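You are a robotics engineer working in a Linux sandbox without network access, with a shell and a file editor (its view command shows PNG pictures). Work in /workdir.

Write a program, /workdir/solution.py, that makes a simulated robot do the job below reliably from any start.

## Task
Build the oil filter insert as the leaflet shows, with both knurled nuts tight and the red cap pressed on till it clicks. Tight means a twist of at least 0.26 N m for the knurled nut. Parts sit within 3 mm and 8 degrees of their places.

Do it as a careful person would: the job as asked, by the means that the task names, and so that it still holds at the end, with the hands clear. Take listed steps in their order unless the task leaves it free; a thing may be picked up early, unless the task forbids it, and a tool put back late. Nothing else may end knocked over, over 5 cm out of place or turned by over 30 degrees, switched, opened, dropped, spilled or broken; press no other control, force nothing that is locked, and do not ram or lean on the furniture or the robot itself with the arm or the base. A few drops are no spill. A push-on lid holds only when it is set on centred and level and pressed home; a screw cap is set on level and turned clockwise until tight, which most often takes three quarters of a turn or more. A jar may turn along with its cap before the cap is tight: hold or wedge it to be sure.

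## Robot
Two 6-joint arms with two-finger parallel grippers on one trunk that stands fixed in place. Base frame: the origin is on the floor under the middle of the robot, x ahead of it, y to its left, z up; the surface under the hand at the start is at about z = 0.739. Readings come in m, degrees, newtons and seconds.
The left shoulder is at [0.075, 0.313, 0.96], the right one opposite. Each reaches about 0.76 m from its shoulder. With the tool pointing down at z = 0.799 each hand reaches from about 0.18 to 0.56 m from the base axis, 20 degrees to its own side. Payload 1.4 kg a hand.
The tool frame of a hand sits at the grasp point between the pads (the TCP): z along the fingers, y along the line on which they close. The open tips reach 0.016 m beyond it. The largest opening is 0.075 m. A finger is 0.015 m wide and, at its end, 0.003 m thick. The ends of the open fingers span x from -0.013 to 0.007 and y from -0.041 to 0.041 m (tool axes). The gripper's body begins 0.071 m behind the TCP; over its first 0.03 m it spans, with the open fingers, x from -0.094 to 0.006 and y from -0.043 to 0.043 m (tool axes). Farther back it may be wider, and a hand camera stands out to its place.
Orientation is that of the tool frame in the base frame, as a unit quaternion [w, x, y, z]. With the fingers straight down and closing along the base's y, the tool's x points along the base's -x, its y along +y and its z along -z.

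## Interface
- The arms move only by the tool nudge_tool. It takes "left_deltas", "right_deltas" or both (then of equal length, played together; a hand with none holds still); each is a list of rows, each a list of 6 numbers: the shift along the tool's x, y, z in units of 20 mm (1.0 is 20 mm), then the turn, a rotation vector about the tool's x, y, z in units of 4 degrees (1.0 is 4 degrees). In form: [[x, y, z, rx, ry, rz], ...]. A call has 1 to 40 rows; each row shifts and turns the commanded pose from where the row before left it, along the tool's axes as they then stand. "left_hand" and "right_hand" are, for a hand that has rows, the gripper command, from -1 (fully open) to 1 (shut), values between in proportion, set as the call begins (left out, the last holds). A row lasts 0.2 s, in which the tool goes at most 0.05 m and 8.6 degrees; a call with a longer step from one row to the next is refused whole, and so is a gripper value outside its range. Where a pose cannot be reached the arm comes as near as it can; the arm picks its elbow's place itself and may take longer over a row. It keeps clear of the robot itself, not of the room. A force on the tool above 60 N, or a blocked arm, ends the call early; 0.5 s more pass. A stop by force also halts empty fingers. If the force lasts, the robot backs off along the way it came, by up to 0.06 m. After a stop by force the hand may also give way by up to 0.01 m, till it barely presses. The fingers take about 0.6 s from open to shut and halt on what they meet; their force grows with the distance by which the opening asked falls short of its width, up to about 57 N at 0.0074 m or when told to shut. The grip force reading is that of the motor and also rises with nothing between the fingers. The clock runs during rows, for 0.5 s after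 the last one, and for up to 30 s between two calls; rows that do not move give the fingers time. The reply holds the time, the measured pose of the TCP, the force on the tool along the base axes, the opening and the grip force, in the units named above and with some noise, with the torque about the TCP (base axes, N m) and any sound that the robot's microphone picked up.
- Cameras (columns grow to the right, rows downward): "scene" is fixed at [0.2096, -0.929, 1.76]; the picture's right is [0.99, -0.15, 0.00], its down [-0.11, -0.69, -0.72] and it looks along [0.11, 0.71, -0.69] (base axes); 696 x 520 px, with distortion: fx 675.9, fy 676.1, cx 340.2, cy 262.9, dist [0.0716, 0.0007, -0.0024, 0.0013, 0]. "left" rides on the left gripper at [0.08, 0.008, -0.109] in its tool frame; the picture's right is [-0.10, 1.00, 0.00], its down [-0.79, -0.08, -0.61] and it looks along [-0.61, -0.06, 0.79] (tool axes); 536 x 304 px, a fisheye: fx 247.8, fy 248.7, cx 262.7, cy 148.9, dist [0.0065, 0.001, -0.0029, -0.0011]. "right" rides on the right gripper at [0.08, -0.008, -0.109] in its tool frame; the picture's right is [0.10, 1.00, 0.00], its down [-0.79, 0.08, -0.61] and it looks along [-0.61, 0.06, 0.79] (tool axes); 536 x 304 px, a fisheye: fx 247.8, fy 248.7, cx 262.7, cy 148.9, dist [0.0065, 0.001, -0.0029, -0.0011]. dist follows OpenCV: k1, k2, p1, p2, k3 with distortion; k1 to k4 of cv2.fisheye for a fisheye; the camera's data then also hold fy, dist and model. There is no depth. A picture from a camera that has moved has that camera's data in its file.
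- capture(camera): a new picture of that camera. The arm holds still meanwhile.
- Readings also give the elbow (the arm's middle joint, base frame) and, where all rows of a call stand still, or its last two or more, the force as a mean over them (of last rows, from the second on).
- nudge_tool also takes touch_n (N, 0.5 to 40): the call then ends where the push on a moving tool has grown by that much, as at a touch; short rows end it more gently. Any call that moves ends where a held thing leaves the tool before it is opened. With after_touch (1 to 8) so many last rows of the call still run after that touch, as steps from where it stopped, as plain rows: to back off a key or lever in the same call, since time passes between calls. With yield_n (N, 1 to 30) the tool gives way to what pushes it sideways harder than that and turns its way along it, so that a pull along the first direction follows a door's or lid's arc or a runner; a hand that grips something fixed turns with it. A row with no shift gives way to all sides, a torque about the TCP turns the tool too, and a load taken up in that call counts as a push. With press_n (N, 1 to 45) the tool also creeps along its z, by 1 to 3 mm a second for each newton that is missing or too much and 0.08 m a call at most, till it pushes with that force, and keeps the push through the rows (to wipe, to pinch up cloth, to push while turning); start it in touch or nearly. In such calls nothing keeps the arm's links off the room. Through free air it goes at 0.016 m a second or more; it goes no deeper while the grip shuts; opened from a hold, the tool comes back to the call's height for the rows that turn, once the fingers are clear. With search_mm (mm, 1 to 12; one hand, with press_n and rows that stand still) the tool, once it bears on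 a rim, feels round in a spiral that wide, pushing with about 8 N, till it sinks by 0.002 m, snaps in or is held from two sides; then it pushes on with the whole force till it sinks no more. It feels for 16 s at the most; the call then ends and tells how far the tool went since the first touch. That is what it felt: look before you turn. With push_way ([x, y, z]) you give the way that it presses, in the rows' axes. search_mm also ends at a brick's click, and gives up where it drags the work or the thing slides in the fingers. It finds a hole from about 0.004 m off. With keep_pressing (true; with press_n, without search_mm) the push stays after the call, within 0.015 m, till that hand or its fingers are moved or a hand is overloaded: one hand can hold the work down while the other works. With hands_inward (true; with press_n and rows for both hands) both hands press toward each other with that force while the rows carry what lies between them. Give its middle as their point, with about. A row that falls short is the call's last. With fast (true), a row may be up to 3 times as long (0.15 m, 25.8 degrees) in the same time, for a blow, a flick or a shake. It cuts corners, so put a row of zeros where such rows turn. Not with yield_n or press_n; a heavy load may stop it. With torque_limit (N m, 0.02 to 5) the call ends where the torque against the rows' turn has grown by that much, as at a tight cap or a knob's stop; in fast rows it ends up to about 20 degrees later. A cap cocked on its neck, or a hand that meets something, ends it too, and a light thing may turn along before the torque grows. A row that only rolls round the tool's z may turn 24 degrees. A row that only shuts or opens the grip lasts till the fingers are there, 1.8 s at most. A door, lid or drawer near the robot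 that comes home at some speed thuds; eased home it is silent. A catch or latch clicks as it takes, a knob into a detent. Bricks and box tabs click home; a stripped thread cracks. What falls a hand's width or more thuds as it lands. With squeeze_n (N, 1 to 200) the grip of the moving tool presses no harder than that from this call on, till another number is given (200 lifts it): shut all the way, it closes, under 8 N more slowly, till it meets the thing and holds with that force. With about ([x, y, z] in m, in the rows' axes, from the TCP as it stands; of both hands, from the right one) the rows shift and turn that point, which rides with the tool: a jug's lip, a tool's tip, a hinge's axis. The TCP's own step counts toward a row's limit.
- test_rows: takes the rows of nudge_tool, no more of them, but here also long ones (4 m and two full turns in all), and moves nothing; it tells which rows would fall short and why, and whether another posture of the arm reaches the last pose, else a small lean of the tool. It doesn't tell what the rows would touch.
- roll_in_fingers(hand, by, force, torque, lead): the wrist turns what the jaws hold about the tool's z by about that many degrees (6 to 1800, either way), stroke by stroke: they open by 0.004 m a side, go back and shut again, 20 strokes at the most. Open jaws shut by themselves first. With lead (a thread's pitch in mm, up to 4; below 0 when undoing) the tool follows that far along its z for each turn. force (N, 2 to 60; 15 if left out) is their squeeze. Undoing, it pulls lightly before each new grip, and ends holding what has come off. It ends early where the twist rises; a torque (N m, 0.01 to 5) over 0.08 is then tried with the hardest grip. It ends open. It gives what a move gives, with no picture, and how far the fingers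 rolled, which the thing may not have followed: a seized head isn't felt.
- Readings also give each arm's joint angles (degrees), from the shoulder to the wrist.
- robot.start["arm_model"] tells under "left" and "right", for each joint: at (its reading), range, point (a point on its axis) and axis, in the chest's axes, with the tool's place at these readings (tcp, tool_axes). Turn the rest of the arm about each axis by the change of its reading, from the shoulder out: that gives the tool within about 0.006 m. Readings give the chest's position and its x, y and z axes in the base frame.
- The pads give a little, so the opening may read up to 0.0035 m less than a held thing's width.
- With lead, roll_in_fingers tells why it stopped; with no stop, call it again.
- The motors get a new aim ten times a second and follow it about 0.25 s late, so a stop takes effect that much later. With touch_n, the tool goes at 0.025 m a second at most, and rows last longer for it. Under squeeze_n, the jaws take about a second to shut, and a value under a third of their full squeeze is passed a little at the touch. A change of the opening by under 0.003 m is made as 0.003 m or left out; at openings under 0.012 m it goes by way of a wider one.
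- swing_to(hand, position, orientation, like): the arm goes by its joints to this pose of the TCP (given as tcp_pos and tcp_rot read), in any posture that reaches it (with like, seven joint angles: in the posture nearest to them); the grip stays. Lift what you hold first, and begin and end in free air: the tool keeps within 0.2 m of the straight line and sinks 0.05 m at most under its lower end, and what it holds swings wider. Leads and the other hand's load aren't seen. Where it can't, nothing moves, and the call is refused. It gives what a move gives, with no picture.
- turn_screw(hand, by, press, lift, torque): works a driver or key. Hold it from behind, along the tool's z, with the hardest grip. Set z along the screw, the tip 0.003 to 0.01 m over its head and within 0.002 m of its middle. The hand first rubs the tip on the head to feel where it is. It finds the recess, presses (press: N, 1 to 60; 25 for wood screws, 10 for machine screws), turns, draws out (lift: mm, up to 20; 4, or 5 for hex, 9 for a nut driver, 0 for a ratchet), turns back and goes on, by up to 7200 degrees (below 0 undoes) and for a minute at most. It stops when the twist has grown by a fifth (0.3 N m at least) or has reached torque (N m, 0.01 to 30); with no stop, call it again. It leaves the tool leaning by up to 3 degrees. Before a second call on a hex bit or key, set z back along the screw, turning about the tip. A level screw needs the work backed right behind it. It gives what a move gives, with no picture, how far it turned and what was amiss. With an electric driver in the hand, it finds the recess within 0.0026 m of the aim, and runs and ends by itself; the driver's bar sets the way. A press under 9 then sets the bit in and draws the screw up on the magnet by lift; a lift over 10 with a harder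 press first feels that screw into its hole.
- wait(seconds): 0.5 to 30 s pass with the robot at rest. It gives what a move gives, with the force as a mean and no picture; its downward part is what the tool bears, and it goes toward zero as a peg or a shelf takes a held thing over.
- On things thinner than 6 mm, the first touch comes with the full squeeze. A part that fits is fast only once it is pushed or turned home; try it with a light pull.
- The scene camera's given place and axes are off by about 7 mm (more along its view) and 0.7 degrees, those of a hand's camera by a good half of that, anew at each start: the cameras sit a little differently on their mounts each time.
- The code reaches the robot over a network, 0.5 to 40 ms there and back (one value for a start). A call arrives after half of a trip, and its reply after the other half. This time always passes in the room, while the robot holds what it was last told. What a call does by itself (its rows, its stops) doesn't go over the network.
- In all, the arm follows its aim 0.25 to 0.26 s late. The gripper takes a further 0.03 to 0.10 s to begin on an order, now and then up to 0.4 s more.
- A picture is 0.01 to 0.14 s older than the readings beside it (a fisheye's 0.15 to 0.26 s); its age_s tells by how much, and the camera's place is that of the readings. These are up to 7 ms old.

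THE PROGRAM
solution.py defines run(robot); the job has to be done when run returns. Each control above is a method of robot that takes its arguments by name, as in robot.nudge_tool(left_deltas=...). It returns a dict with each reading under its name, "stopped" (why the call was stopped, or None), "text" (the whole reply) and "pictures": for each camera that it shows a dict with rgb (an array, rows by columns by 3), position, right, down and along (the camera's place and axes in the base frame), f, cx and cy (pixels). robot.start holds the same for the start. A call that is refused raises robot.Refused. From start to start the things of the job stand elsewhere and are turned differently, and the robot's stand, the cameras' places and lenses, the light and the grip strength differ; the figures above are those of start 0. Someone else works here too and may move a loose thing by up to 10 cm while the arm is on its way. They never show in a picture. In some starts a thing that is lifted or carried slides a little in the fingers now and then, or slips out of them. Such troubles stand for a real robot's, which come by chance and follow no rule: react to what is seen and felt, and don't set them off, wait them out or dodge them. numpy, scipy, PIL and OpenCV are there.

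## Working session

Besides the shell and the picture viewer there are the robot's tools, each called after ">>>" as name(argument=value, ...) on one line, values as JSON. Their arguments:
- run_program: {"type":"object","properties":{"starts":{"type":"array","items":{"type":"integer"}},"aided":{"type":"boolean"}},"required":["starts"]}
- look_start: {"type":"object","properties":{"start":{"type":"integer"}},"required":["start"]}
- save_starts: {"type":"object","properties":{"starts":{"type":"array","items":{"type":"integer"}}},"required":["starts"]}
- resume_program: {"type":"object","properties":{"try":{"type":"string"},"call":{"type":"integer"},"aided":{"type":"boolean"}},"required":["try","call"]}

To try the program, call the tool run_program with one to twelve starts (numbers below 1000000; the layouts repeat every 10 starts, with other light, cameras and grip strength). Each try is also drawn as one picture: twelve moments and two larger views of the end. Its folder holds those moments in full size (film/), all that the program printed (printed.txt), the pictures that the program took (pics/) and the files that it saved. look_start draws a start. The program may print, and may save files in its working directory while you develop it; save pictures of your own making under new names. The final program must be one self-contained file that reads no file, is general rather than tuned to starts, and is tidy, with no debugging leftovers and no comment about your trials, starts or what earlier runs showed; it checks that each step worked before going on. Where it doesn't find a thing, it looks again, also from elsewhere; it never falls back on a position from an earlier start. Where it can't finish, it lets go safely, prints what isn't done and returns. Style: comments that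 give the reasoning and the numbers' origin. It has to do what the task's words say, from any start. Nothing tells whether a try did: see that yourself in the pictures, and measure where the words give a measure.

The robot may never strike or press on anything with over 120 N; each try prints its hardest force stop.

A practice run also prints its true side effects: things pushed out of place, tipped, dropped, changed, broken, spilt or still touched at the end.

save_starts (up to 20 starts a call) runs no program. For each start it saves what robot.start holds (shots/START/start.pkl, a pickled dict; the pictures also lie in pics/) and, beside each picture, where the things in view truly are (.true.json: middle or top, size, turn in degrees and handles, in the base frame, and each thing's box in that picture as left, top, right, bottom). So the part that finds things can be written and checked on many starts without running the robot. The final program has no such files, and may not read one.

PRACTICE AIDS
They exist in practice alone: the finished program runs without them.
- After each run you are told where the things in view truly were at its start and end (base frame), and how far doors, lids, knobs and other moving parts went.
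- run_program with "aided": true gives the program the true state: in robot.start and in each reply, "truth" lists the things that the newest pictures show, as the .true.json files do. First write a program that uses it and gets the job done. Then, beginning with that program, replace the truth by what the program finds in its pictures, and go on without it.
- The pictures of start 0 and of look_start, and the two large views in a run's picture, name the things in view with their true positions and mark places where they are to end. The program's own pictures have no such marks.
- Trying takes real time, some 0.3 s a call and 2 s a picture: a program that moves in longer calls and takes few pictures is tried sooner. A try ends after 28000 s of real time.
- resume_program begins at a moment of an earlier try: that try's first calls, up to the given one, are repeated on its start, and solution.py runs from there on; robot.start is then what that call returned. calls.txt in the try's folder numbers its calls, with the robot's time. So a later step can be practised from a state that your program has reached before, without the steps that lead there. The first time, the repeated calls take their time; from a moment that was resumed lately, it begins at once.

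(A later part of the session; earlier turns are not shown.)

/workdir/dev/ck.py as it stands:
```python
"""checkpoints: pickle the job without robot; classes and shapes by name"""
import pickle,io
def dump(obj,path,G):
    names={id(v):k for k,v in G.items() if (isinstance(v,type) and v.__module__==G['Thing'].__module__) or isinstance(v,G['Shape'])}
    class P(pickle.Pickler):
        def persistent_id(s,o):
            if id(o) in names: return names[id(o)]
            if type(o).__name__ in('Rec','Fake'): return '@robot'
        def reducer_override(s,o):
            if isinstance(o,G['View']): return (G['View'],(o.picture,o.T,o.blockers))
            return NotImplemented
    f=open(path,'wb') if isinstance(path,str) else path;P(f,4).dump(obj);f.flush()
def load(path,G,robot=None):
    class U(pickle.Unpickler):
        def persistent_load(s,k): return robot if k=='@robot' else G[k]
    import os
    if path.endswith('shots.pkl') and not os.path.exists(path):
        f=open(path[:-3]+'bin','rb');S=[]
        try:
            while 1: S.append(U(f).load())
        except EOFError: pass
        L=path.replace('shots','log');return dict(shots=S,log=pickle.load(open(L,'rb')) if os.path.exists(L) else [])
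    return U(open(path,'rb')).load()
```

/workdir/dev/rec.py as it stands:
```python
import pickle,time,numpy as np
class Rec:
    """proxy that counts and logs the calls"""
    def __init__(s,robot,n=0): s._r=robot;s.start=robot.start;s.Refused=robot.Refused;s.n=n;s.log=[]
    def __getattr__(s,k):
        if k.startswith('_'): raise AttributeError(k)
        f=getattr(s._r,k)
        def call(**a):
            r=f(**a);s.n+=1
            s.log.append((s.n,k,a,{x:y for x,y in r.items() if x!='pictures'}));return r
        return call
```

```bash
cd /workdir && cat dev/common.py && cat dev/t50.py && for s in 33 34 39 31 32 38; do echo "== $s"; cat runs/034_start$s/log.txt | cut -c1-260 | tail -22; done
```

```text
import sys,pickle,time,copy,traceback; sys.path.insert(0,'/workdir/dev')
import ck
from rec import Rec
np.set_printoptions(precision=1,suppress=True,linewidth=200)
SC=np.r_[[1e3]*3,[1/DEG]*3]
LOG=open('log.txt','w');SHOTS=open('shots.bin','wb');PRESS=0;JOB=[None]
def say(*a,end='\n'): print(*a,end=end,file=LOG,flush=True)
def note(tag,d,*more): say(' '+tag,','.join('%.1f'%x for x in (d*SC)[:3]),*more,end='')
def NUTYAW(arm): return ''
def TIP(arm,force): return ''
def hook(cls,name):
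    def deco(f):
        old=getattr(cls,name);setattr(cls,name,lambda *a,**k:f(old,*a,**k))
    return deco
def checkpoint(b,name='ck'): ck.dump(b.__dict__,'%s%d.pkl'%(name,b.arms[0].robot.n),globals())
@hook(Arm,'look')
def _(old,a):
    v=old(a);b=JOB[0]
    ck.dump(dict(n=a.robot.n,arm=a.name,view=v,T0=v.T,tool=a.tool,width=a.width,things=[(t.shape,next((x.carried for x in b.arms if x.held is t),t.T)) for t in b.things],k=b.things.index(a.held) if a.held else None,truth=a.robot.log[-1][3].get('truth')),SHOTS,globals());return v
@hook(Job,'work_on')
def _(old,b,seat): checkpoint(b);old(b,seat);say()
@hook(Job,'take_stock')
def _(old,b,step):
    checkpoint(b,'st');say(b.arms[0].robot.n,'stock',len(b.views),end='');old(b,step);say(' lacking',[s.name for s in KIT if b.lacking(s)])
@hook(Job,'free_hands')
def _(old,b): checkpoint(b,'tr');old(b)
@hook(Job,'__init__')
def _(old,b,robot):
    JOB[0]=b
    if robot.n:
        b.__dict__=ck.load(RESUME,globals(),robot);skip=['get_ready']+['look_around']*('/st' not in RESUME)
        for a in b.arms: a.read(robot.start)
        for k in skip:
            def once(*a,k=k,old=getattr(Job,k)):
                setattr(Job,k,old)
                if k=='look_around' and '/tr' in RESUME: b.free_hands();b.look_around((b.to_do() or b.seats[-1:])[0].shape)
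            setattr(Job,k,once)
    else: old(b,robot)
RESUME='/workdir/runs/'+open('/workdir/tmp/resume.txt').read().strip()+'.pkl'
real_run=run
def run(robot):
    robot=Rec(robot,int(RESUME.split('/')[-1][2:-4]) if robot.start.get('clock',9)>1 else 0)
    try: real_run(robot)
    except KeyboardInterrupt: pass
    finally: pickle.dump(robot.log,open('log.pkl','wb'))
import pickle,sys
run=sys.argv[1];lo,hi=map(int,sys.argv[2:4]);names=sys.argv[4].split(',');last=None
for n,k,a,r in pickle.load(open('../runs/%s/log.pkl'%run,'rb')):
    if lo<=n<=hi and r.get('truth'):
        cur=[(t['centre'],t.get('yaw'),t.get('tilt')) for t in r['truth'] if any(w in t['name'] for w in names)]
        if cur!=last: print(n,k[:5],*cur)
        last=cur
== 33
109 stock 34 leaflet 0.0,0.0,0.0 25.999999999999996 25.499999999999996 435.00000000000006 found cand 18.7,-179.5,-0.4 79 found cand -48.8,218.2,-0.7 79 found shaf -71.6,385.3,-0.0 80 slot cand -0.6,0.0,0.7 80 slot cand -1.1,0.0,1.0 80 slot cand -0.7,-0.2,0.9 8
109 bush l 15/23  seen 0.4,0.1,0.6 75 at -0.1,-0.1,0.4 grip -1.0,-0.3,0.3 77  grip 0.4,-0.1,-0.3 81 B hover -0.0,0.9,19.6 end 0.6,-0.9,0.0
 131 bush hover t3 34.3 34.3 34.3 34.3 34.3 34.3 34.3 34.3 34.3 34.3 
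 143 bush seat t1 34.3 34.3 34.3 34.3 34.3 34.3 34.3 34.3 34.3 34.3 
 157 bush seat t3 34.3 34.3 34.3 34.3 34.3 34.3 34.3 34.3 34.3 34.3  askew 0.07 seen -0.6,-0.7,0.2 82
177 candl l 15/78  seen 0.6,-0.5,0.6 84 at -1.1,-0.8,-1.2 grip -0.1,-0.3,-0.5 77 B grip -0.3,-0.1,0.1 78 B hover 0.9,0.7,19.2 end 0.3,0.6,0.9
 198 cand hover t2 20.9 20.9 20.9 20.9 20.9 20.9 20.9 20.9 20.9 20.9 
 210 cand hover t4 20.9 20.9 20.9 20.9 20.9 20.9 20.9 20.9 20.9 20.9 
 222 cand seat t2 20.9 20.9 20.9 20.9 20.9 20.9 20.9 20.9 20.9 20.9 
 236 cand seat t4 20.9 20.9 20.9 20.9 20.9 20.9 20.9 20.9 20.9 20.9  askew 0.14 seen -0.1,0.5,0.2 76
256 shaft l 25/92  seen 0.4,-0.6,0.2 82 at -1.1,-0.7,-0.2 grip 0.3,-0.5,0.4 83  grip -0.2,-0.0,1.1 79 B hover -0.7,0.3,28.2 end 1.6,-0.7,-0.8
 279 shaft hover t.5 17.2 17.2 17.2 17.2 17.2 17.2 17.2 17.2 17.2 17.2 17.2 17.2 17.2 17.2 
 295 shaft seat press 17.2 17.2 17.2 17.2 17.2 17.2 17.2 17.2 17.2 17.2 17.2 17.2 17.2 17.2 
 313 shaft hover t2 17.2 17.2 17.2 17.2 17.2 the shaft slipped out of the fingers
== 34
109 stock 34 leaflet 0.0,0.0,0.0 25.999999999999996 25.999999999999996 393.99999999999994 found cand -148.4,199.4,-0.2 79 found cand 16.2,-186.4,-0.3 79 found shaf -74.2,370.8,0.3 84 slot cand 0.3,-0.4,0.2 88 slot cand -0.1,-0.6,0.6 87 slot cand 0.0,-0.5,0.6 8
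109 bush l 20/23  seen -0.4,0.5,0.0 75 at -0.6,0.5,-0.6 grip -0.9,-0.7,-0.1 75 B grip 0.2,0.0,-0.2 76 B grip -0.1,0.3,0.0 80 B hover -0.8,1.1,16.6 end 0.1,-0.6,0.1
 135 bush hover t3 34.8 34.8 34.8 34.8 34.8 34.8 34.8 34.8 34.8 34.8 
 147 bush seat t1 34.8 34.8 34.8 34.8 34.8 34.8 34.8 34.8 34.8 34.8 
 161 bush seat t3 34.8 34.8 34.8 34.8 34.8 34.8 34.8 34.8 34.8 34.8  askew 0.12 seen -1.1,-0.4,-0.3 84
181 candl l 30/78  seen 1.6,-1.6,0.5 87 at 0.1,0.3,-0.6 grip -0.1,-0.2,-0.7 58 B grip -0.2,-0.2,-0.0 70 B hover -1.4,0.7,17.2 end -0.1,-0.5,0.2
 202 cand hover t2 20.9 20.9 20.9 20.9 20.9 20.9 20.9 20.9 20.9 20.9 
 214 cand hover t4 20.9 20.9 20.9 20.9 20.9 20.9 20.9 20.9 20.9 20.9 
 226 cand seat t2 20.9 20.6 20.6 20.6 20.6 20.6 20.6 20.6 20.6 20.6 
 240 cand seat t4 20.6 20.6 20.6 20.6 20.6 20.6 20.6 20.6 20.6 20.6  askew 0.45 askew 0.09 seen -0.3,-0.3,0.0 82
261 shaft l 25/92  seen 0.7,0.0,-0.6 78 at 0.5,0.6,0.1 grip -0.3,-0.6,-0.6 79 B grip -0.1,-0.1,0.1 71 B hover -0.3,-0.2,30.5 caught 9.3,-3.7,6.2 TROUBLE 289 the left arm was stopped in row 9 (left hand): the force on the tool passed its limit at 60 N (the read
 grip 1.9,-0.6,-0.6 57 B hover 0.7,-0.5,30.2 caught 6.1,0.9,30.4 caught 6.5,1.1,5.8 caught 6.9,0.7,5.7 caught 8.8,1.7,5.5 end 6.1,0.3,6.1 grip 11.2,-0.6,4.5 65 B hover -0.7,1.5,28.2 caught 4.5,0.2,22.0 end 0.9,-0.3,-2.1
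 331 shaft hover t.5 14.9 14.9 14.9 14.9 14.9 14.9 14.9 14.9 14.9 14.9 14.9 14.9 14.9 14.9 
 347 shaft seat press 14.9 14.9 14.9 14.9 14.9 14.9 14.9 14.9 14.9 14.9 14.9 14.9 14.9 14.9 
 365 shaft hover t2 14.9 14.9 14.9 14.9 14.9 14.9 14.9 14.9 14.9 14.9 14.9 14.9 14.9 14.9 
 381 shaft seat t0 14.9 14.9 14.9 14.9 14.9 14.9 14.9 14.9 14.9 14.9 14.9 14.9 14.9 14.6 
 399 shaft seat t1 14.6 14.6 14.6 14.6 14.6 14.6 14.6 14.6 14.6 14.6 14.6 14.6 14.6 14.6 
 417 shaft hover t4 14.6 14.6 14.6 14.6 14.6 14.6 14.6 14.6 14.6 14.6 14.6 14.6 14.6 14.6 
 433 shaft seat t3 14.6 14.6 14.6 14.6 14.6 14.6 14.6 14.6 14.6 14.6 14.6 14.6 14.6 14.6 
== 39
109 stock 34 leaflet 0.0,0.0,0.0 24.5 25.499999999999996 455.99999999999994 found cand -9.8,204.1,-0.2 79 found cand -159.5,-147.2,-0.4 73 found shaf 1.1,391.5,0.5 91 slot cand -0.2,-0.3,0.1 86 slot cand -0.5,-0.4,0.3 88 slot cand -0.0,-0.5,0.0 86 slot cand -0
109 bush l 35/23  seen 0.0,0.6,0.8 77 at -0.0,0.2,1.3 grip -0.1,-0.2,-0.5 74 B grip 2.5,-0.2,1.7 83 B hover -0.5,1.1,19.9 end 0.2,-0.0,0.0
 132 bush hover t3 33.8 33.8 33.8 33.8 33.8 33.8 33.8 33.8 33.8 33.8 
 144 bush seat t1 33.8 33.8 33.8 33.8 33.8 33.8 33.8 33.8 33.8 33.8 
 158 bush seat t3 33.8 33.8 33.8 33.8 33.8 33.8 33.8 33.8 33.8 33.8  askew 0.25 seen 0.1,0.6,0.1 86
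178 candl r 40/78  seen -0.2,0.4,0.8 86 at -0.5,-0.8,-0.4 grip 0.5,0.6,-1.0 76 B grip 0.1,-0.2,0.1 77  hover -1.6,0.0,15.6 end -0.8,0.1,0.1
 200 cand hover t2 20.7 20.7 20.7 20.7 20.7 20.7 20.7 20.7 20.7 20.7 
 212 cand hover t4 20.7 20.7 20.7 20.7 20.7 20.7 20.7 20.7 20.7 20.7 
 224 cand seat t2 20.7 20.7 20.7 20.7 20.7 20.7 20.7 20.7 20.7 20.7 
 238 cand seat t4 20.7 20.7 20.7 20.7 20.7 20.7 20.7 20.7 20.7 20.7  askew 0.49 askew 0.03 seen -0.2,0.3,0.2 81
259 shaft l 40/92  seen 1.3,1.0,-0.9 80 at -0.5,-0.9,0.3 grip 0.3,-0.3,-1.2 85  grip 0.0,0.0,-0.1 81  grip -0.1,-0.1,-0.0 81 B hover 0.9,0.5,31.0 end 0.9,-1.0,0.7
 288 shaft hover t.5 17.3 17.3 17.5 16.8 15.6 15.4 15.4 15.4 15.4 15.4 15.4 15.4 15.4 15.4 
 304 shaft seat press 15.4 15.4 15.4 15.4 15.4 15.4 15.4 15.4 15.4 15.4 15.4 15.4 15.4 15.4 
 322 shaft hover t2 15.4 15.4 15.4 15.4 15.4 15.4 15.4 15.4 15.4 15.4 15.4 15.4 15.4 15.4 
 338 shaft seat t0 15.4 15.4 15.4 15.4 15.4 15.4 15.4 15.4 15.4 15.4 15.4 15.4 15.4 15.4 
 356 shaft seat t1 15.4 15.4 15.4 15.4 15.4 15.4 15.4 15.4 15.4 15.4 15.4 15.4 15.4 15.4 
 374 shaft hover t4 15.4 15.4 15.4 15.4 15.4 15.4 15.4 15.4 15.4 15.4 15.4 15.4 15.4 15.4 
 390 shaft seat t3 15.4 15.4 15.4 15.4 15.4 15.4 15.4 15.4 15.4 15.4 15.4 15.4 15.4 15.4 
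== 31
109 stock 34 leaflet 0.0,0.0,0.0 25.499999999999996 25.999999999999996 448.0 found cand -85.3,174.4,-0.2 76 found cand -57.4,-160.9,-0.3 75 found shaf -148.5,383.8,0.1 82 slot cand 0.6,-0.5,-0.5 87 slot cand -0.3,-0.7,0.6 85 slot cand -0.6,-0.4,0.8 85 slot can
109 bush l 35/23  seen 0.0,0.4,0.8 78 at -0.8,0.2,-0.7 grip -1.1,-0.2,0.3 84  grip -0.2,-0.2,0.1 87 B grip 0.2,0.0,-0.2 83 B hover 0.8,-1.0,20.7 end -0.4,0.1,0.6
 134 bush hover t3 34.8 34.8 34.8 34.8 34.8 34.8 34.8 34.8 34.8 34.8 
 146 bush seat t1 34.8 34.8 34.8 34.8 34.8 34.8 34.8 34.8 34.8 34.8 
 160 bush seat t3 34.8 34.8 34.8 34.8 34.8 34.8 34.8 34.8 34.8 34.8  askew 0.34 seen 0.1,1.0,-0.1 86
180 candl r 50/78  seen 0.0,1.4,0.0 88 at -0.4,-1.1,-0.3 grip 0.1,0.5,-1.1 81 B grip -0.2,-0.1,0.2 77  hover 0.5,-0.3,16.8 end -0.5,1.6,0.2
 202 cand hover t2 20.9 20.9 20.9 20.9 20.9 20.9 20.9 20.9 20.9 20.9 
 214 cand hover t4 20.9 20.9 20.9 20.9 20.9 20.9 20.9 20.9 20.9 20.9 
 226 cand seat t2 20.9 20.9 20.9 20.9 20.9 20.9 20.9 20.9 20.9 20.9 
 240 cand seat t4 20.9 20.9 20.9 20.9 20.9 20.9 20.9 20.9 20.9 20.9  askew 0.12 seen -0.0,2.0,0.2 84
260 shaft l 40/92  seen 0.5,0.6,-0.3 86 at -0.7,0.2,-1.2 grip 0.3,-0.5,-0.9 89  grip 0.0,-0.1,-0.1 89  grip -0.1,0.0,0.0 80  hover -0.9,0.7,27.6 end 0.8,-0.5,0.4
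 286 shaft hover t.5 17.1 17.1 17.1 17.1 17.1 17.1 17.1 17.1 17.1 17.1 17.1 17.1 17.1 17.1 
 302 shaft seat press the left arm was stopped in row 8 (left hand): the force on the tool passed its limit at 60 N (the readings are from after the stop); the commanded pose is now the measured one
== 32
109 stock 34 leaflet 0.0,0.0,0.0 24.000000000000004 25.499999999999996 437.0 found cand -44.3,-197.4,-0.5 76 found cand -81.6,196.5,-0.2 74 found shaf -39.1,357.1,0.3 76 slot cand -0.9,0.6,1.1 80 slot cand -0.9,0.6,1.1 84 slot cand -0.2,0.6,0.4 85 slot cand -0
109 bush l 25/23  seen -0.8,0.3,0.3 69 at 2.4,0.9,1.5 grip -0.7,-0.6,-0.4 69  grip -0.4,0.1,0.6 81 B hover -0.2,-0.1,18.5 end 0.2,-0.9,0.1
 131 bush hover t3 34.8 34.8 34.8 34.8 34.8 34.8 34.8 34.8 34.8 34.8 
 143 bush seat t1 34.8 34.8 34.8 34.8 34.8 34.8 34.8 34.8 34.8 34.8 
 157 bush seat t3 34.8 34.8 34.8 34.8 34.8 34.8 34.8 34.8 34.8 34.8  askew 0.45 seen -0.3,-0.8,-0.3 81
177 candl l 35/78  seen -1.3,-0.3,0.5 84 at 0.6,0.1,0.4 grip -0.2,-0.4,-0.6 77 B grip 0.2,0.1,0.0 74 B hover 2.2,-0.4,20.5 end -0.1,0.3,0.2
 198 cand hover t2 21.0 21.0 21.0 21.0 21.0 21.0 21.0 21.0 21.0 21.0 
 210 cand hover t4 21.0 21.0 21.0 21.0 21.0 21.0 21.0 21.0 21.0 21.0 
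 222 cand seat t2 21.0 21.0 21.0 21.0 21.0 21.0 21.0 21.0 21.0 21.0 
 236 cand seat t4 21.0 21.0 21.0 21.0 21.0 21.0 21.0 21.0 21.0 21.0  askew 0.17 seen 0.2,0.8,0.4 82
256 shaft l 30/92  seen -0.6,0.2,-0.1 81 at 0.6,0.5,1.4 grip 0.3,-0.1,-0.2 79  grip -0.1,-0.1,-0.1 78 B hover -0.0,-0.5,29.7 end 1.1,-0.9,0.4
 279 shaft hover t.5 17.0 17.0 17.0 17.0 17.0 17.0 17.0 17.0 17.0 17.0 17.0 17.0 17.0 17.0 
 295 shaft seat press 17.0 17.0 17.0 17.0 17.0 17.0 17.0 17.0 17.0 17.0 17.0 17.0 17.0 17.0 
 313 shaft hover t2 17.0 17.0 17.0 17.0 17.0 17.0 17.0 17.0 17.0 17.0 17.0 17.0 17.0 17.0 
 329 shaft seat t0 17.0 17.0 17.0 17.0 17.0 17.0 17.0 17.0 17.0 17.0 17.0 17.0 17.0 17.0 
 347 shaft seat t1 17.0 17.0 17.0 17.0 17.0 17.0 17.0 17.0 17.0 17.0 17.0 17.0 17.0 17.0 
 365 shaft hover t4 17.0 17.0 17.0 17.0 17.0 17.0 17.0 17.0 17.0 17.0 17.0 17.0 17.0 17.0 
 381 shaft seat t3 17.0 17.0 17.0 17.0 17.0 17.0 17.0 17.0 17.0 17.0 17.0 17.0 17.0 17.0 
== 38
109 stock 34 leaflet 0.0,0.0,0.0 25.499999999999996 25.499999999999996 408.00000000000006 found cand -53.9,-165.5,-0.2 77 found cand -71.9,199.5,-0.4 75 found shaf 25.9,387.7,0.5 88 slot cand -0.7,-0.1,0.8 82 slot cand -0.6,0.2,0.7 84 slot cand -0.5,0.1,0.7 85
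109 bush l 20/23  seen -0.4,0.9,1.2 75 at -1.0,-0.6,-0.6 grip 0.6,-0.5,-1.0 81  grip -1.0,0.1,1.2 82 B hover 0.2,0.2,18.8 end 0.4,-0.8,0.4
 131 bush hover t3 34.2 34.2 34.2 34.2 34.2 34.2 34.2 34.2 34.2 34.2 
 143 bush seat t1 34.2 34.2 34.2 34.2 34.2 34.2 34.2 34.2 34.2 34.2 
 157 bush seat t3 34.2 34.2 34.2 34.2 34.2 34.2 34.2 34.2 34.2 34.2  askew 0.31 seen -0.5,1.2,0.1 83
177 candl l 35/78  seen 0.7,1.6,0.5 86 at 0.8,0.8,0.3 grip 0.5,-1.4,-0.1 81 B grip 0.1,0.0,0.0 76 B grip 0.1,0.0,-0.0 82 B hover 1.2,0.0,18.9 end -0.2,-0.3,-0.5
 201 cand hover t2 20.7 20.7 20.7 20.7 20.7 20.7 20.7 20.7 20.7 20.7 
 213 cand hover t4 20.7 20.7 20.7 20.7 20.7 20.7 20.7 20.7 20.7 20.7 
 225 cand seat t2 20.7 20.7 20.7 20.7 20.7 20.7 20.7 20.7 20.7 20.7 
 239 cand seat t4 20.7 20.7 20.7 20.7 20.7 20.7 20.7 20.7 20.7 20.7  askew 0.25 seen -0.3,1.0,0.0 82
259 shaft l 25/92  seen -0.9,0.6,0.0 86 at 0.3,-0.2,-0.3 grip 0.3,-0.7,0.4 76  grip 0.0,-0.0,-0.0 79  grip -0.0,0.0,0.3 77 B hover 0.7,0.1,29.0 caught 4.7,-3.8,3.5 end 2.3,0.4,-0.6
 290 shaft hover t.5 17.3 17.3 17.3 17.3 17.3 17.3 17.3 17.3 17.3 17.3 17.3 17.3 17.3 17.3 
 306 shaft seat press 17.3 17.3 17.3 17.3 17.3 17.3 17.3 17.3 17.3 17.3 17.3 17.3 17.3 17.3 
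 324 shaft hover t2 17.3 17.3 17.3 17.3 17.3 17.3 17.3 17.3 17.3 17.3 17.3 17.3 17.3 17.3 
 340 shaft seat t0 17.3 17.3 17.3 17.3 17.3 17.3 17.3 17.3 17.3 17.3 17.3 17.3 17.3 17.3 
 358 shaft seat t1 17.3 17.3 17.3 17.3 17.3 17.3 17.3 17.3 17.3 17.3 17.3 17.3 17.3 17.3 
 376 shaft hover t4 17.3 17.3 17.3 17.3 17.3 17.3 17.3 17.3 17.3 17.3 17.3 17.3 17.3 17.3 
 392 shaft seat t3 17.3 17.3 17.3 17.3 17.3 17.3 17.3 17.3 17.3 17.3 17.3 17.3 17.3 17.3 
```

```bash
cd /workdir/dev && cat > t51.py <<'E'
import pickle,sys,numpy as np
for run in sys.argv[1:]:
    L=pickle.load(open('../runs/%s/log.pkl'%run,'rb'))
    try: E=dict(pickle.load(open('../runs/%s/exp.pkl'%run,'rb')))
    except: E={}
    print('==',run);last=None;b0=None
    for n,k,a,r in L:
        if not r.get('truth') or n<165: continue
        T={t['name']:t for t in r['truth']}
        if 'bronze bush' not in T or 'drive shaft' not in T: continue
        b,s=T['bronze bush'],T['drive shaft']
        if n<200: b0=np.array(b['centre']);continue
        B=(np.array(b['centre'])-b0)*1e3;S=(np.array(s['centre'])-b0)*1e3-[0,0,69]
        if np.hypot(*S[:2])>30: continue
        cur=np.r_[B,b['yaw'],S,s['yaw']]
        if last is not None and (abs(cur[3]-last[3])>3 or abs(cur[7]-last[7])>4 or abs(cur[2]-last[2])>1.5): print(n,E.get(n,''),cur.round().astype(int),b.get('tilt'),s.get('tilt'))
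        last=cur
E
python3 t51.py 034_start{33,34,39,31,32,38} | head -150; python3 - <<'E'
import pickle
L=pickle.load(open('/workdir/runs/034_start33/log.pkl','rb'))
print([t for t in L[300][3]['truth'] if 'bush' in t['name'] or 'shaft' in t['name']])
E
```

```text
== 034_start33
== 034_start34
285  [   1    0    0 -132    2   -1    5 -143] 0 1
286  [  0  -1  16  59   2  -1  21 -29] 6 2
287  [  1   0   7  33  13  -4  13 -45] 5 10
288  [  4  -2  18  78  11  -4  21 -61] 2 6
289  [  1  -1   0  79   0  -2   4 -35] 0 1
== 034_start39
292 shaft hover t.5 [  0  -1   5 -98   5  -3  16 -83] 8 3
293 shaft hover t.5 [ -2  -1  16  42   0   0  22 -85] 2 2
294 shaft hover t.5 [ -6  -3   0 113  -2  -2  33 -89] 1 11
295 shaft hover t.5 [ -3  -6   0  88 -12   0  24 -88] 1 18
== 034_start31
303  [ -5  -7  17 -98  -6  -7  17 126] 0 1
== 034_start32
== 034_start38
285  [  0  -1   8 141   4  -5  12 -84] 3 4
286  [ -1  -1  15 129   6  -5  26 -91] 3 6
287  [  8  -8   0 -35  -2  -1  23 -90] 1 20
294 shaft hover t.5 [  9  -8   5 -30  -1   1  15 -90] 2 21
296 shaft hover t.5 [  8  -7   8 -31   4   2  15 -90] 2 20
299 shaft hover t.5 [  9  -9   6 -46   2   3  16 -90] 17 21
300 shaft hover t.5 [  8  -7   5 -90   0   4  16 -90] 0 20
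301 shaft hover t.5 [ 10  -9   4 -95   4   2  19 -90] 0 20
302 shaft hover t.5 [ 10  -9   0 -95  -3   0  14 -90] 0 20
303 shaft hover t.5 [  8  -7   0 -90   1  -3  18 -90] 0 20
304 shaft hover t.5 [  8  -8   0 -94   1   3  19 -90] 0 20
306  [  8  -8   0 -95   2   0  17 -90] 0 20
307  [  8  -7   0 -91   2  -1  13 -90] 0 20
309 shaft seat press [  8  -8   0 -95   0   0  11 -90] 1 20
310 shaft seat press [  7  -7   0 -90  -1   0  11 -90] 0 21
311 shaft seat press [  8  -8   0 -94  -1   0  10 -90] 1 21
313 shaft seat press [  9  -8   3 -90  -1   0  10 -90] 1 21
315 shaft seat press [  8  -8   6 -91  -1   0  11 -90] 2 21
316 shaft seat press [  9  -8   7 -95  -2   1  10 -90] 3 21
317 shaft seat press [  8  -8   8 -90  -2   1  10 -90] 3 21
319 shaft seat press [  10   -9    7 -125   -2    1   10  -90] 1 21
321 shaft seat press [   8   -8    9 -120   -2    1   10  -90] 5 21
324  [   8   -7    7 -150    4    1   15  -90] 2 21
330 shaft hover t2 [ 10  -9   6 175   0  -5  19 -90] 0 22
334 shaft hover t2 [   9   -8    3 -150   -1   -2   20  -90] 1 22
336 shaft hover t2 [   9   -8    7 -153    3    7   17  -90] 2 22
338 shaft hover t2 [   8   -8    8 -150   -2   -2   18  -90] 4 22
341  [  8  -7   1 163   2   0  13 -90] 0 22
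342  [  8  -8   1 176   1   1  10 -90] 1 22
343 shaft seat t0 [   8   -8    3 -180    1    0   10  -90] 1 23
344 shaft seat t0 [  9  -8   4 179   1   0  10 -90] 1 23
345 shaft seat t0 [  8  -8   6 180   0   1  10 -90] 2 22
346 shaft seat t0 [  8  -8   7 176   1   1  10 -90] 2 23
348 shaft seat t0 [ 11  -9   8 135   0   1  10 -90] 11 23
349 shaft seat t0 [  8  -8   3  87   1   1  10 -90] 1 23
350 shaft seat t0 [  9  -8   5  89   0   0  10 -90] 1 23
351 shaft seat t0 [  8  -8   7  86   1   1  10 -91] 2 23
352 shaft seat t0 [  9  -8   9  85   1   2  10 -91] 4 23
353 shaft seat t0 [  8  -8   9  89  -1   1  10 -90] 4 22
354 shaft seat t0 [  9  -8   9  85   0   1  10 -90] 4 23
355 shaft seat t0 [ 10  -9   7  55  -1   2  10 -90] 0 22
357  [  8  -8   8  44  -1   2  10 -90] 18 23
358  [  9  -8   5  22   1   1  10 -90] 1 23
359  [  9  -8   7  25   3  -1  15 -90] 2 22
360  [  9  -8   9  26   0   1  10 -90] 3 23
362 shaft seat t1 [  9  -8   7  -4   1   1   9 -91] 2 24
363 shaft seat t1 [  8  -8   9   0   0   1   9 -90] 3 24
366 shaft seat t1 [ 10  -9   7 -35   0   3   9 -91] 2 24
368 shaft seat t1 [  8  -7   9 -30  -2   1   9 -91] 3 23
369 shaft seat t1 [  9  -9   8 -35  -1   1   9 -91] 2 24
371 shaft seat t1 [  8  -8   6 -64   0   2   9 -91] 0 24
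372 shaft seat t1 [  8  -7   8 -62   0   3   9 -91] 2 24
376  [  9  -8   3 -94   2   0  11 -91] 1 22
377  [  9  -8   6 -92   2   0  18 -91] 2 22
378 shaft hover t4 [  9  -9   8 -90  -4  -2  17 -89] 3 19
381 shaft hover t4 [  11   -9    7 -106    0   -2   16  -90] 13 23
382 shaft hover t4 [   8   -8    7 -152    9    3   19  -91] 2 23
384 shaft hover t4 [   9   -8    8 -155   -7    1   17  -89] 3 19
385 shaft hover t4 [   8   -8    9 -151   -6    4   16  -90] 3 19
386 shaft hover t4 [  8  -8   8 178  -1   6  19 -90] 2 21
391 shaft hover t4 [  9  -8   5 164   3   4  18 -91] 24 22
392  [  8  -8   5 145   2   0  19 -90] 1 22
393  [  8  -7   6 150   2   0  14 -90] 2 22
394  [ 10  -9   8 150  -1   2  10 -90] 2 23
396 shaft seat t3 [ 10  -8   9 145  -2   7  10 -90] 4 22
397 shaft seat t3 [  8  -8   9 150  -2  -2   9 -91] 4 25
398 shaft seat t3 [  9  -8   9 144   1   5  10 -90] 4 23
399 shaft seat t3 [  9  -8   9 148  -4   4  11 -90] 4 21
401 shaft seat t3 [ 10  -9   5  85  -3  -2   9 -90] 0 23
402 shaft seat t3 [ 10  -9   2  85   3   2   8 -91] 0 26
405 shaft seat t3 [  8  -7   4  90  -5  -1  10 -90] 1 23
407 shaft seat t3 [  8  -8   7  90   4   5   8 -91] 2 25
408 shaft seat t3 [  9  -8   8  85  -1  -4   8 -91] 2 26
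409  [ 10  -9   7  55  -2   1   9 -91] 0 23
[{'name': 'bronze bush', 'centre': [0.471, 0.142, 0.768], 'size': [0.036, 0.036, 0.029], 'yaw': -10.0, 'tilt': 0, 'foot_top_z': [0.754, 0.783]}, {'name': 'drive shaft', 'centre': [0.47, 0.142, 0.837], 'size': [0.024, 0.024, 0.161], 'yaw': -176.0, 'tilt': 1, 'foot_top_z': [0.757, 0.918]}]
```

```bash
cd /workdir/dev && cat > t52.py <<'E'
import pickle,sys,glob,numpy as np
for pre in sys.argv[1:]:
  for f in sorted(glob.glob('../runs/%s*/log.pkl'%pre)):
    try: L=pickle.load(open(f,'rb'))
    except Exception as e: continue
    H=[]
    for n,k,a,r in L:
        if not isinstance(r,dict) or not r.get('truth'): continue
        T={t['name']:t for t in r['truth']}
        if 'bronze bush' not in T or 'drive shaft' not in T: continue
        b,s=T['bronze bush'],T['drive shaft']
        S=(np.array(s['centre'])-b['centre'])*1e3-[0,0,69]
        if not H and (np.hypot(*S[:2])>8 or S[2]>45): continue
        H.append((n,int(b['yaw']),int(round(S[2]))))
    out=[];last=None
    for n,y,z in H:
        if y!=last: out.append('%d:%d(%d)'%(n,y,z))
        last=y
    if H: print(f.split('/')[2],' '.join(out[:12]),'..',H[-1][0])
E
python3 t52.py 017 022 032 033 034
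```

```text
032_start0 152:-162(32) 158:-161(12) .. 1171
032_start28 168:139(36) 174:138(6) .. 1030
033_start30 152:-157(32) 801:-150(0) .. 856
033_start31 156:-116(32) .. 1632
033_start32 152:-169(33) 159:156(4) 160:155(4) .. 958
033_start33 152:-4(34) 161:-121(2) 162:22(0) 815:24(1) 816:147(0) 825:148(0) 827:74(0) .. 918
033_start34 153:-97(33) 162:-106(1) 163:-150(0) 164:172(15) .. 1222
033_start35 274:165(30) 281:164(0) 686:161(1) 687:167(-59) 688:-172(-114) .. 1490
033_start36 153:-74(35) 222:108(-810) .. 1258
033_start37 152:30(32) 159:29(3) 838:60(0) 880:79(9) .. 1636
033_start38 155:134(35) .. 880
033_start39 155:-69(25) 160:-70(9) 169:-69(0) 185:34(30) 186:93(27) 187:143(26) 188:153(28) 189:119(39) 193:132(33) 194:84(30) 195:71(43) 196:52(45) .. 1006
034_start31 279:-116(33) 291:-117(3) 294:-116(2) 297:-117(2) 303:-98(0) .. 303
034_start32 271:-168(33) 279:-169(0) 281:-167(4) 282:-168(5) 287:-167(6) 292:-168(6) 296:-167(0) 314:-168(5) 318:-167(6) 320:-166(4) 324:-168(5) 326:-167(4) .. 399
034_start33 271:-10(37) 317:-9(6) 318:-10(6) 319:-9(6) 320:-137(-96) .. 320
034_start34 276:-92(33) 285:-132(5) 286:59(5) 287:33(6) 288:78(3) 289:79(4) 290:173(24) 291:172(24) 292:173(23) 293:172(3) 294:171(1) 296:173(-1) .. 451
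034_start38 277:134(30) 285:141(4) 286:129(11) 287:-35(23) 288:-33(24) 289:-32(18) 290:-30(12) 291:-32(17) 294:-30(10) 295:-31(13) 297:-34(6) 298:-36(10) .. 410
034_start39 278:-69(31) 282:-70(22) 284:-71(12) 285:-70(9) 292:-98(11) 293:42(6) 294:113(33) 295:88(24) .. 408
```

```bash
cd /workdir && cat src/e_model.py dev/ck.py dev/t37.py; ls dev | tr '\n' ' '; ls runs | tr '\n' ' '; df -h . | tail -1
```

```text
# ---------------------------------------------------------------- calibration

class ArmModel:
    """Where an arm's tool and camera truly are in the world, given its joint readings.

    Unknown are the arm's stand (6), the zero of each joint (6), the camera's place on the tool (6)
    and the sag of the pitch joints (3). They are fitted to sightings of the base and the fingers.
    """
    SPREAD = np.r_[[60 * MM] * 2, 12 * MM, [0.5 * DEG] * 2, 6 * DEG, [3 * DEG] * 6,
                   [5 * MM] * 3, [0.6 * DEG] * 3, [1.5 * DEG] * 3]
    PLAY = 0.07 * DEG  # what stays unexplained at each joint, from one posture to the next

    def __init__(self, stand, mount):
        self.given_stand, self.given_mount = stand, mount
        self.x, self.sightings, self.fingers = np.zeros(21), [], []
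        self.trim, self.trim_at = np.zeros(6), np.zeros(6)
        self.solve()

    def bend(self, q):
        """True joint angles less their readings. The trim only holds near where it was seen."""
        bend = self.x[6:12] + self.trim * np.exp(-((q - self.trim_at) ** 2).sum(-1, keepdims=True)
                                                 / (12 * DEG) ** 2)
        bend[..., 1:4] += self.x[18:] * sag_levers(q)
        return bend

    def links(self, q):
        T, points, axes = chain(q + self.bend(q))
        return self.stand @ T, apply(self.stand, points), axes @ self.stand[:3, :3].T

    def tool(self, q):
        return self.links(q)[0]

    def camera(self, q):
        return self.tool(q) @ self.mount

    def joints(self, T):
        """The readings at which the tool is at T, and the room that the joints then have."""
        true = joints_for(inv(self.stand) @ T)
        q = true - self.bend(true - self.x[6:12])
        return q, np.minimum(joint_room(q), (true[..., 2] - STRETCHED) / 3)

    def rates(self, q):
        """How the base would seem to move with each unknown (6 x 21), and the covariance of
        that motion which comes from the joints' play."""
        T, points, axes = self.links(q)
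        joints = motion_per_joint(points, axes, 0)
        frames = ((np.eye(3), self.stand[:3, 3]), (T[:3, :3], point(T, self.mount[:3, 3])))
        stand, mount = (np.c_[np.vstack([R, 0 * R]), motion_per_joint(at, R.T, 0)] for R, at in frames)
        J = np.c_[stand, joints, mount, joints[:, 1:4] * sag_levers(q)]
        return J, joints @ joints.T * self.PLAY ** 2

    def base_belief(self, q):
        J, play = self.rates(q)
        return np.linalg.inv(J @ self.covariance @ J.T + 2 * play + np.eye(6) * 1e-8)

    def news(self, q):
        """How much a sighting of the base from q would tell."""
        J, play = self.rates(q)
        play += np.eye(6) * 1e-7
        return np.linalg.slogdet(J @ self.covariance @ J.T + play)[1] - np.linalg.slogdet(play)[1]

    def add_base(self, q, camera, fit):
        self.sightings.append((q, inv(camera) @ fit.T, fit.H, fit.g))
        self.solve()

    def add_fingers(self, camera, fit):
        self.fingers.append((inv(camera) @ fit.T, fit.H, fit.g))
        self.solve()

    def solve(self):
        self.trim = np.zeros(6)
        for _ in range(3):
            self.stand = moved(self.given_stand, self.x[:6])
            self.mount = moved(self.given_mount, self.x[12:18])
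            A = np.diag(self.SPREAD ** -2)
            b = A @ self.x
            for seen, H, g in self.fingers:
                J = np.c_[np.zeros((6, 12)), np.eye(6), np.zeros((6, 3))]
                J[:3, 15:18] = np.cross(np.eye(3), -self.mount[:3, 3]).T
                soft = np.linalg.inv(np.eye(6) + H @ FINGER_DOUBT)
                A += J.T @ soft @ H @ J
                b += J.T @ soft @ (H @ offset(self.mount @ seen, np.eye(4)) + g)
            for q, seen, H, g in self.sightings:
                J, play = self.rates(q)
                soft = np.linalg.inv(np.eye(6) + H @ play)
                pull = soft @ (H @ offset(self.camera(q) @ seen, np.eye(4)) + g)
                A += J.T @ soft @ H @ J
                b += J.T @ pull
            self.covariance = np.linalg.inv(A)
            self.x = self.x - self.covariance @ b
        if self.sightings:
            self.trim, self.trim_at = -self.PLAY ** 2 * J[:, 6:12].T @ pull, q


FINGER_DOUBT = np.diag(np.r_[0.3 * MM, 0.2 * MM, 0.7 * MM, [0.25 * DEG] * 3] ** 2)


def coarse_base(view, reach):
    """The base's rough pose, at most reach from the world's origin, by its nine dark holes."""
    holes = np.c_[np.vstack([SOCKETS, [0, 0]]), np.full(9, DISC_TOP)]
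    radii = np.array([0, 1, 1, 1, 1]) * np.r_[[12.5] * 8, 20][:, None] * MM
    spots = holes[:, None] + radii[..., None] * ring(1.0, 4)[[0, 0, 1, 2, 3]]
    side = np.arange(-reach, reach + MM, 3 * MM)
    shifts = grid(side, side, [0.0])
    grey = cv2.GaussianBlur(view.light.mean(2), (0, 0), 1.2) + DARKNESS
    best = (-np.inf, None)
    for yaw, nearer in itertools.product(np.arange(-15, 16, 5) * DEG, (-0.08, 0, 0.08)):
        T = upright(nearer * view.eye, yaw)
        light = sample(grey, view.pixels(apply(T, spots) + shifts[:, None, None]))
        score = np.clip(1 - light[..., 0] / np.sort(light[..., 1:])[..., 1], -0.5, 1).mean(1)
        if score.max() > best[0]:
            best = (score.max(), shifted(T, shifts[score.argmax()]))
    return best[1]
"""checkpoints: pickle the job without robot; classes and shapes by name"""
import pickle,io
def dump(obj,path,G):
    names={id(v):k for k,v in G.items() if (isinstance(v,type) and v.__module__==G['Thing'].__module__) or isinstance(v,G['Shape'])}
    class P(pickle.Pickler):
        def persistent_id(s,o):
            if id(o) in names: return names[id(o)]
            if type(o).__name__ in('Rec','Fake'): return '@robot'
        def reducer_override(s,o):
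            if isinstance(o,G['View']): return (G['View'],(o.picture,o.T,o.blockers))
            return NotImplemented
    f=open(path,'wb') if isinstance(path,str) else path;P(f,4).dump(obj);f.flush()
def load(path,G,robot=None):
    class U(pickle.Unpickler):
        def persistent_load(s,k): return robot if k=='@robot' else G[k]
    import os
    if path.endswith('shots.pkl') and not os.path.exists(path):
        f=open(path[:-3]+'bin','rb');S=[]
        try:
            while 1: S.append(U(f).load())
        except EOFError: pass
        L=path.replace('shots','log');return dict(shots=S,log=pickle.load(open(L,'rb')) if os.path.exists(L) else [])
    return U(open(path,'rb')).load()
from sv import *
import sys
NM={BUSH:'bronze bush',SHAFT:'drive shaft',CANDLE:'filter c',TUBE:'distance',PLATE:'top plate',NUT:'knurled',GEAR:'gear',CAP:'retaining'}
E={}
for run in sys.argv[1:]:
    d=ck.load('../runs/%s/shots.pkl'%run,vars(lib));SH=d['shots']
    # world from the seated candles' truth
    P=[t['centre'] for x in SH[-12:] for t in x['truth'] or [] if 'filter c' in t['name'] and not t.get('tilt')]
    B=[t['centre'] for x in SH[6:] for t in x['truth'] or [] if 'bronze bush' in t['name']];c=np.median(B,0)
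    P=np.unique(P,axis=0);P=P[abs(norm((P-c)[:,:2],axis=1)-.06)<.003];a=np.arctan2(*(P-c)[:,[1,0]].T)
    yaw=np.angle(np.exp(10j*(a-np.pi/2)).mean())/10;k=np.round((a-np.pi/2-yaw)/(36*DEG)).astype(int)%10
    o=(P[:,:2]-STATIONS[k]@turn(2,yaw)[:2,:2].T).mean(0);W=inv(upright([*o,P[:,2].mean()-.0875],yaw))
    for x in SH:
        if x['k'] is None: continue
        S,T=x['things'][x['k']]
        if norm(T[:2,3])>.07: continue
        T=x['view'].T@inv(x['T0'])@T;m=point(T,S.height/2*EZ)
        tr=[point(W,t['centre'])-m for t in x['truth'] or [] if NM[S] in t['name']]
        if not tr: continue
        e=min(tr,key=norm);f=unit(x['tool'][:3,2]*[1,1,0])
        E.setdefault(S.name,[]).append((int(run[-2:].strip('t')),x['n'],e@f*1e3,e@np.cross(EZ,f)*1e3,e[2]*1e3,abs(x['view'].T-x['T0']).max()>1e-6,x['arm']=='left'))
np.set_printoptions(precision=1)
for k,v in E.items():
    v=np.array(v);v=v[abs(v[:,2:5]).max(1)<12];print(k,len(v),'mean',v[:,2:5].mean(0),'sd',v[:,2:5].std(0),'based',v[:,5].mean())
    if k=='candle': print('  based',v[v[:,5]>0,2:5].std(0),'not',v[v[:,5]==0,2:5].mean(0),v[v[:,5]==0,2:5].std(0))
    if k in os.environ.get('V','').split(','): print(v)
__pycache__ build.sh bundle.py ck.py common.py devbot.py ed.py errfit.py ev.py fake.py fing.py fit1.py fit2.py fit3.py kin.py lib.py logs.py main_a.py main_b.py main_c.py main_close.py main_d.py main_e.py main_survey.py mont.py plot.py rec.py show.py sv.py t1.py t10.py t11.py t12.py t13.py t14.py t15.py t16.py t17.py t18.py t19.py t2.py t20.py t21.py t22.py t23.py t24.py t25.py t26.py t27.py t28.py t29.py t3.py t30.py t31.py t32.py t33.py t34.py t35.py t36.py t37.py t38.py t39.py t4.py t40.py t41.py t42.py t43.py t44.py t45.py t46.py t47.py t48.py t49.py t5.py t50.py t51.py t52.py t6.py t7.py t8.py t9.py undef.py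 002_start1 003_start0 004_start0 005_start0 005_start1 005_start3 006_start0 007_start0 008_start0 009_start0 009_start1 009_start2 009_start3 009_start4 009_start5 009_start6 009_start7 009_start8 009_start9 010_start0 011_start4 012_start4 013_start4 014_start4 015_start4 016_start4 017_start0 017_start1 017_start2 017_start3 017_start4 017_start5 017_start6 017_start7 017_start8 017_start9 018_start2 019_start2 020_start4 021_start4 022_start10 022_start11 022_start12 022_start13 022_start14 022_start15 022_start16 022_start17 022_start18 022_start19 023_start13 024_start13 025_start13 026_start13 027_start20 027_start21 027_start22 027_start23 027_start24 027_start25 027_start26 027_start27 027_start28 027_start29 028_start24 029_start24 030_start20 030_start21 030_start22 030_start23 030_start24 030_start25 030_start26 030_start27 030_start29 031_start24 032_start0 032_start28 033_start30 033_start31 033_start32 033_start33 033_start34 033_start35 033_start36 033_start37 033_start38 033_start39 034_start31 034_start32 034_start33 034_start34 034_start38 034_start39 /dev/vda        252G  8.6G   73G  11% /
```

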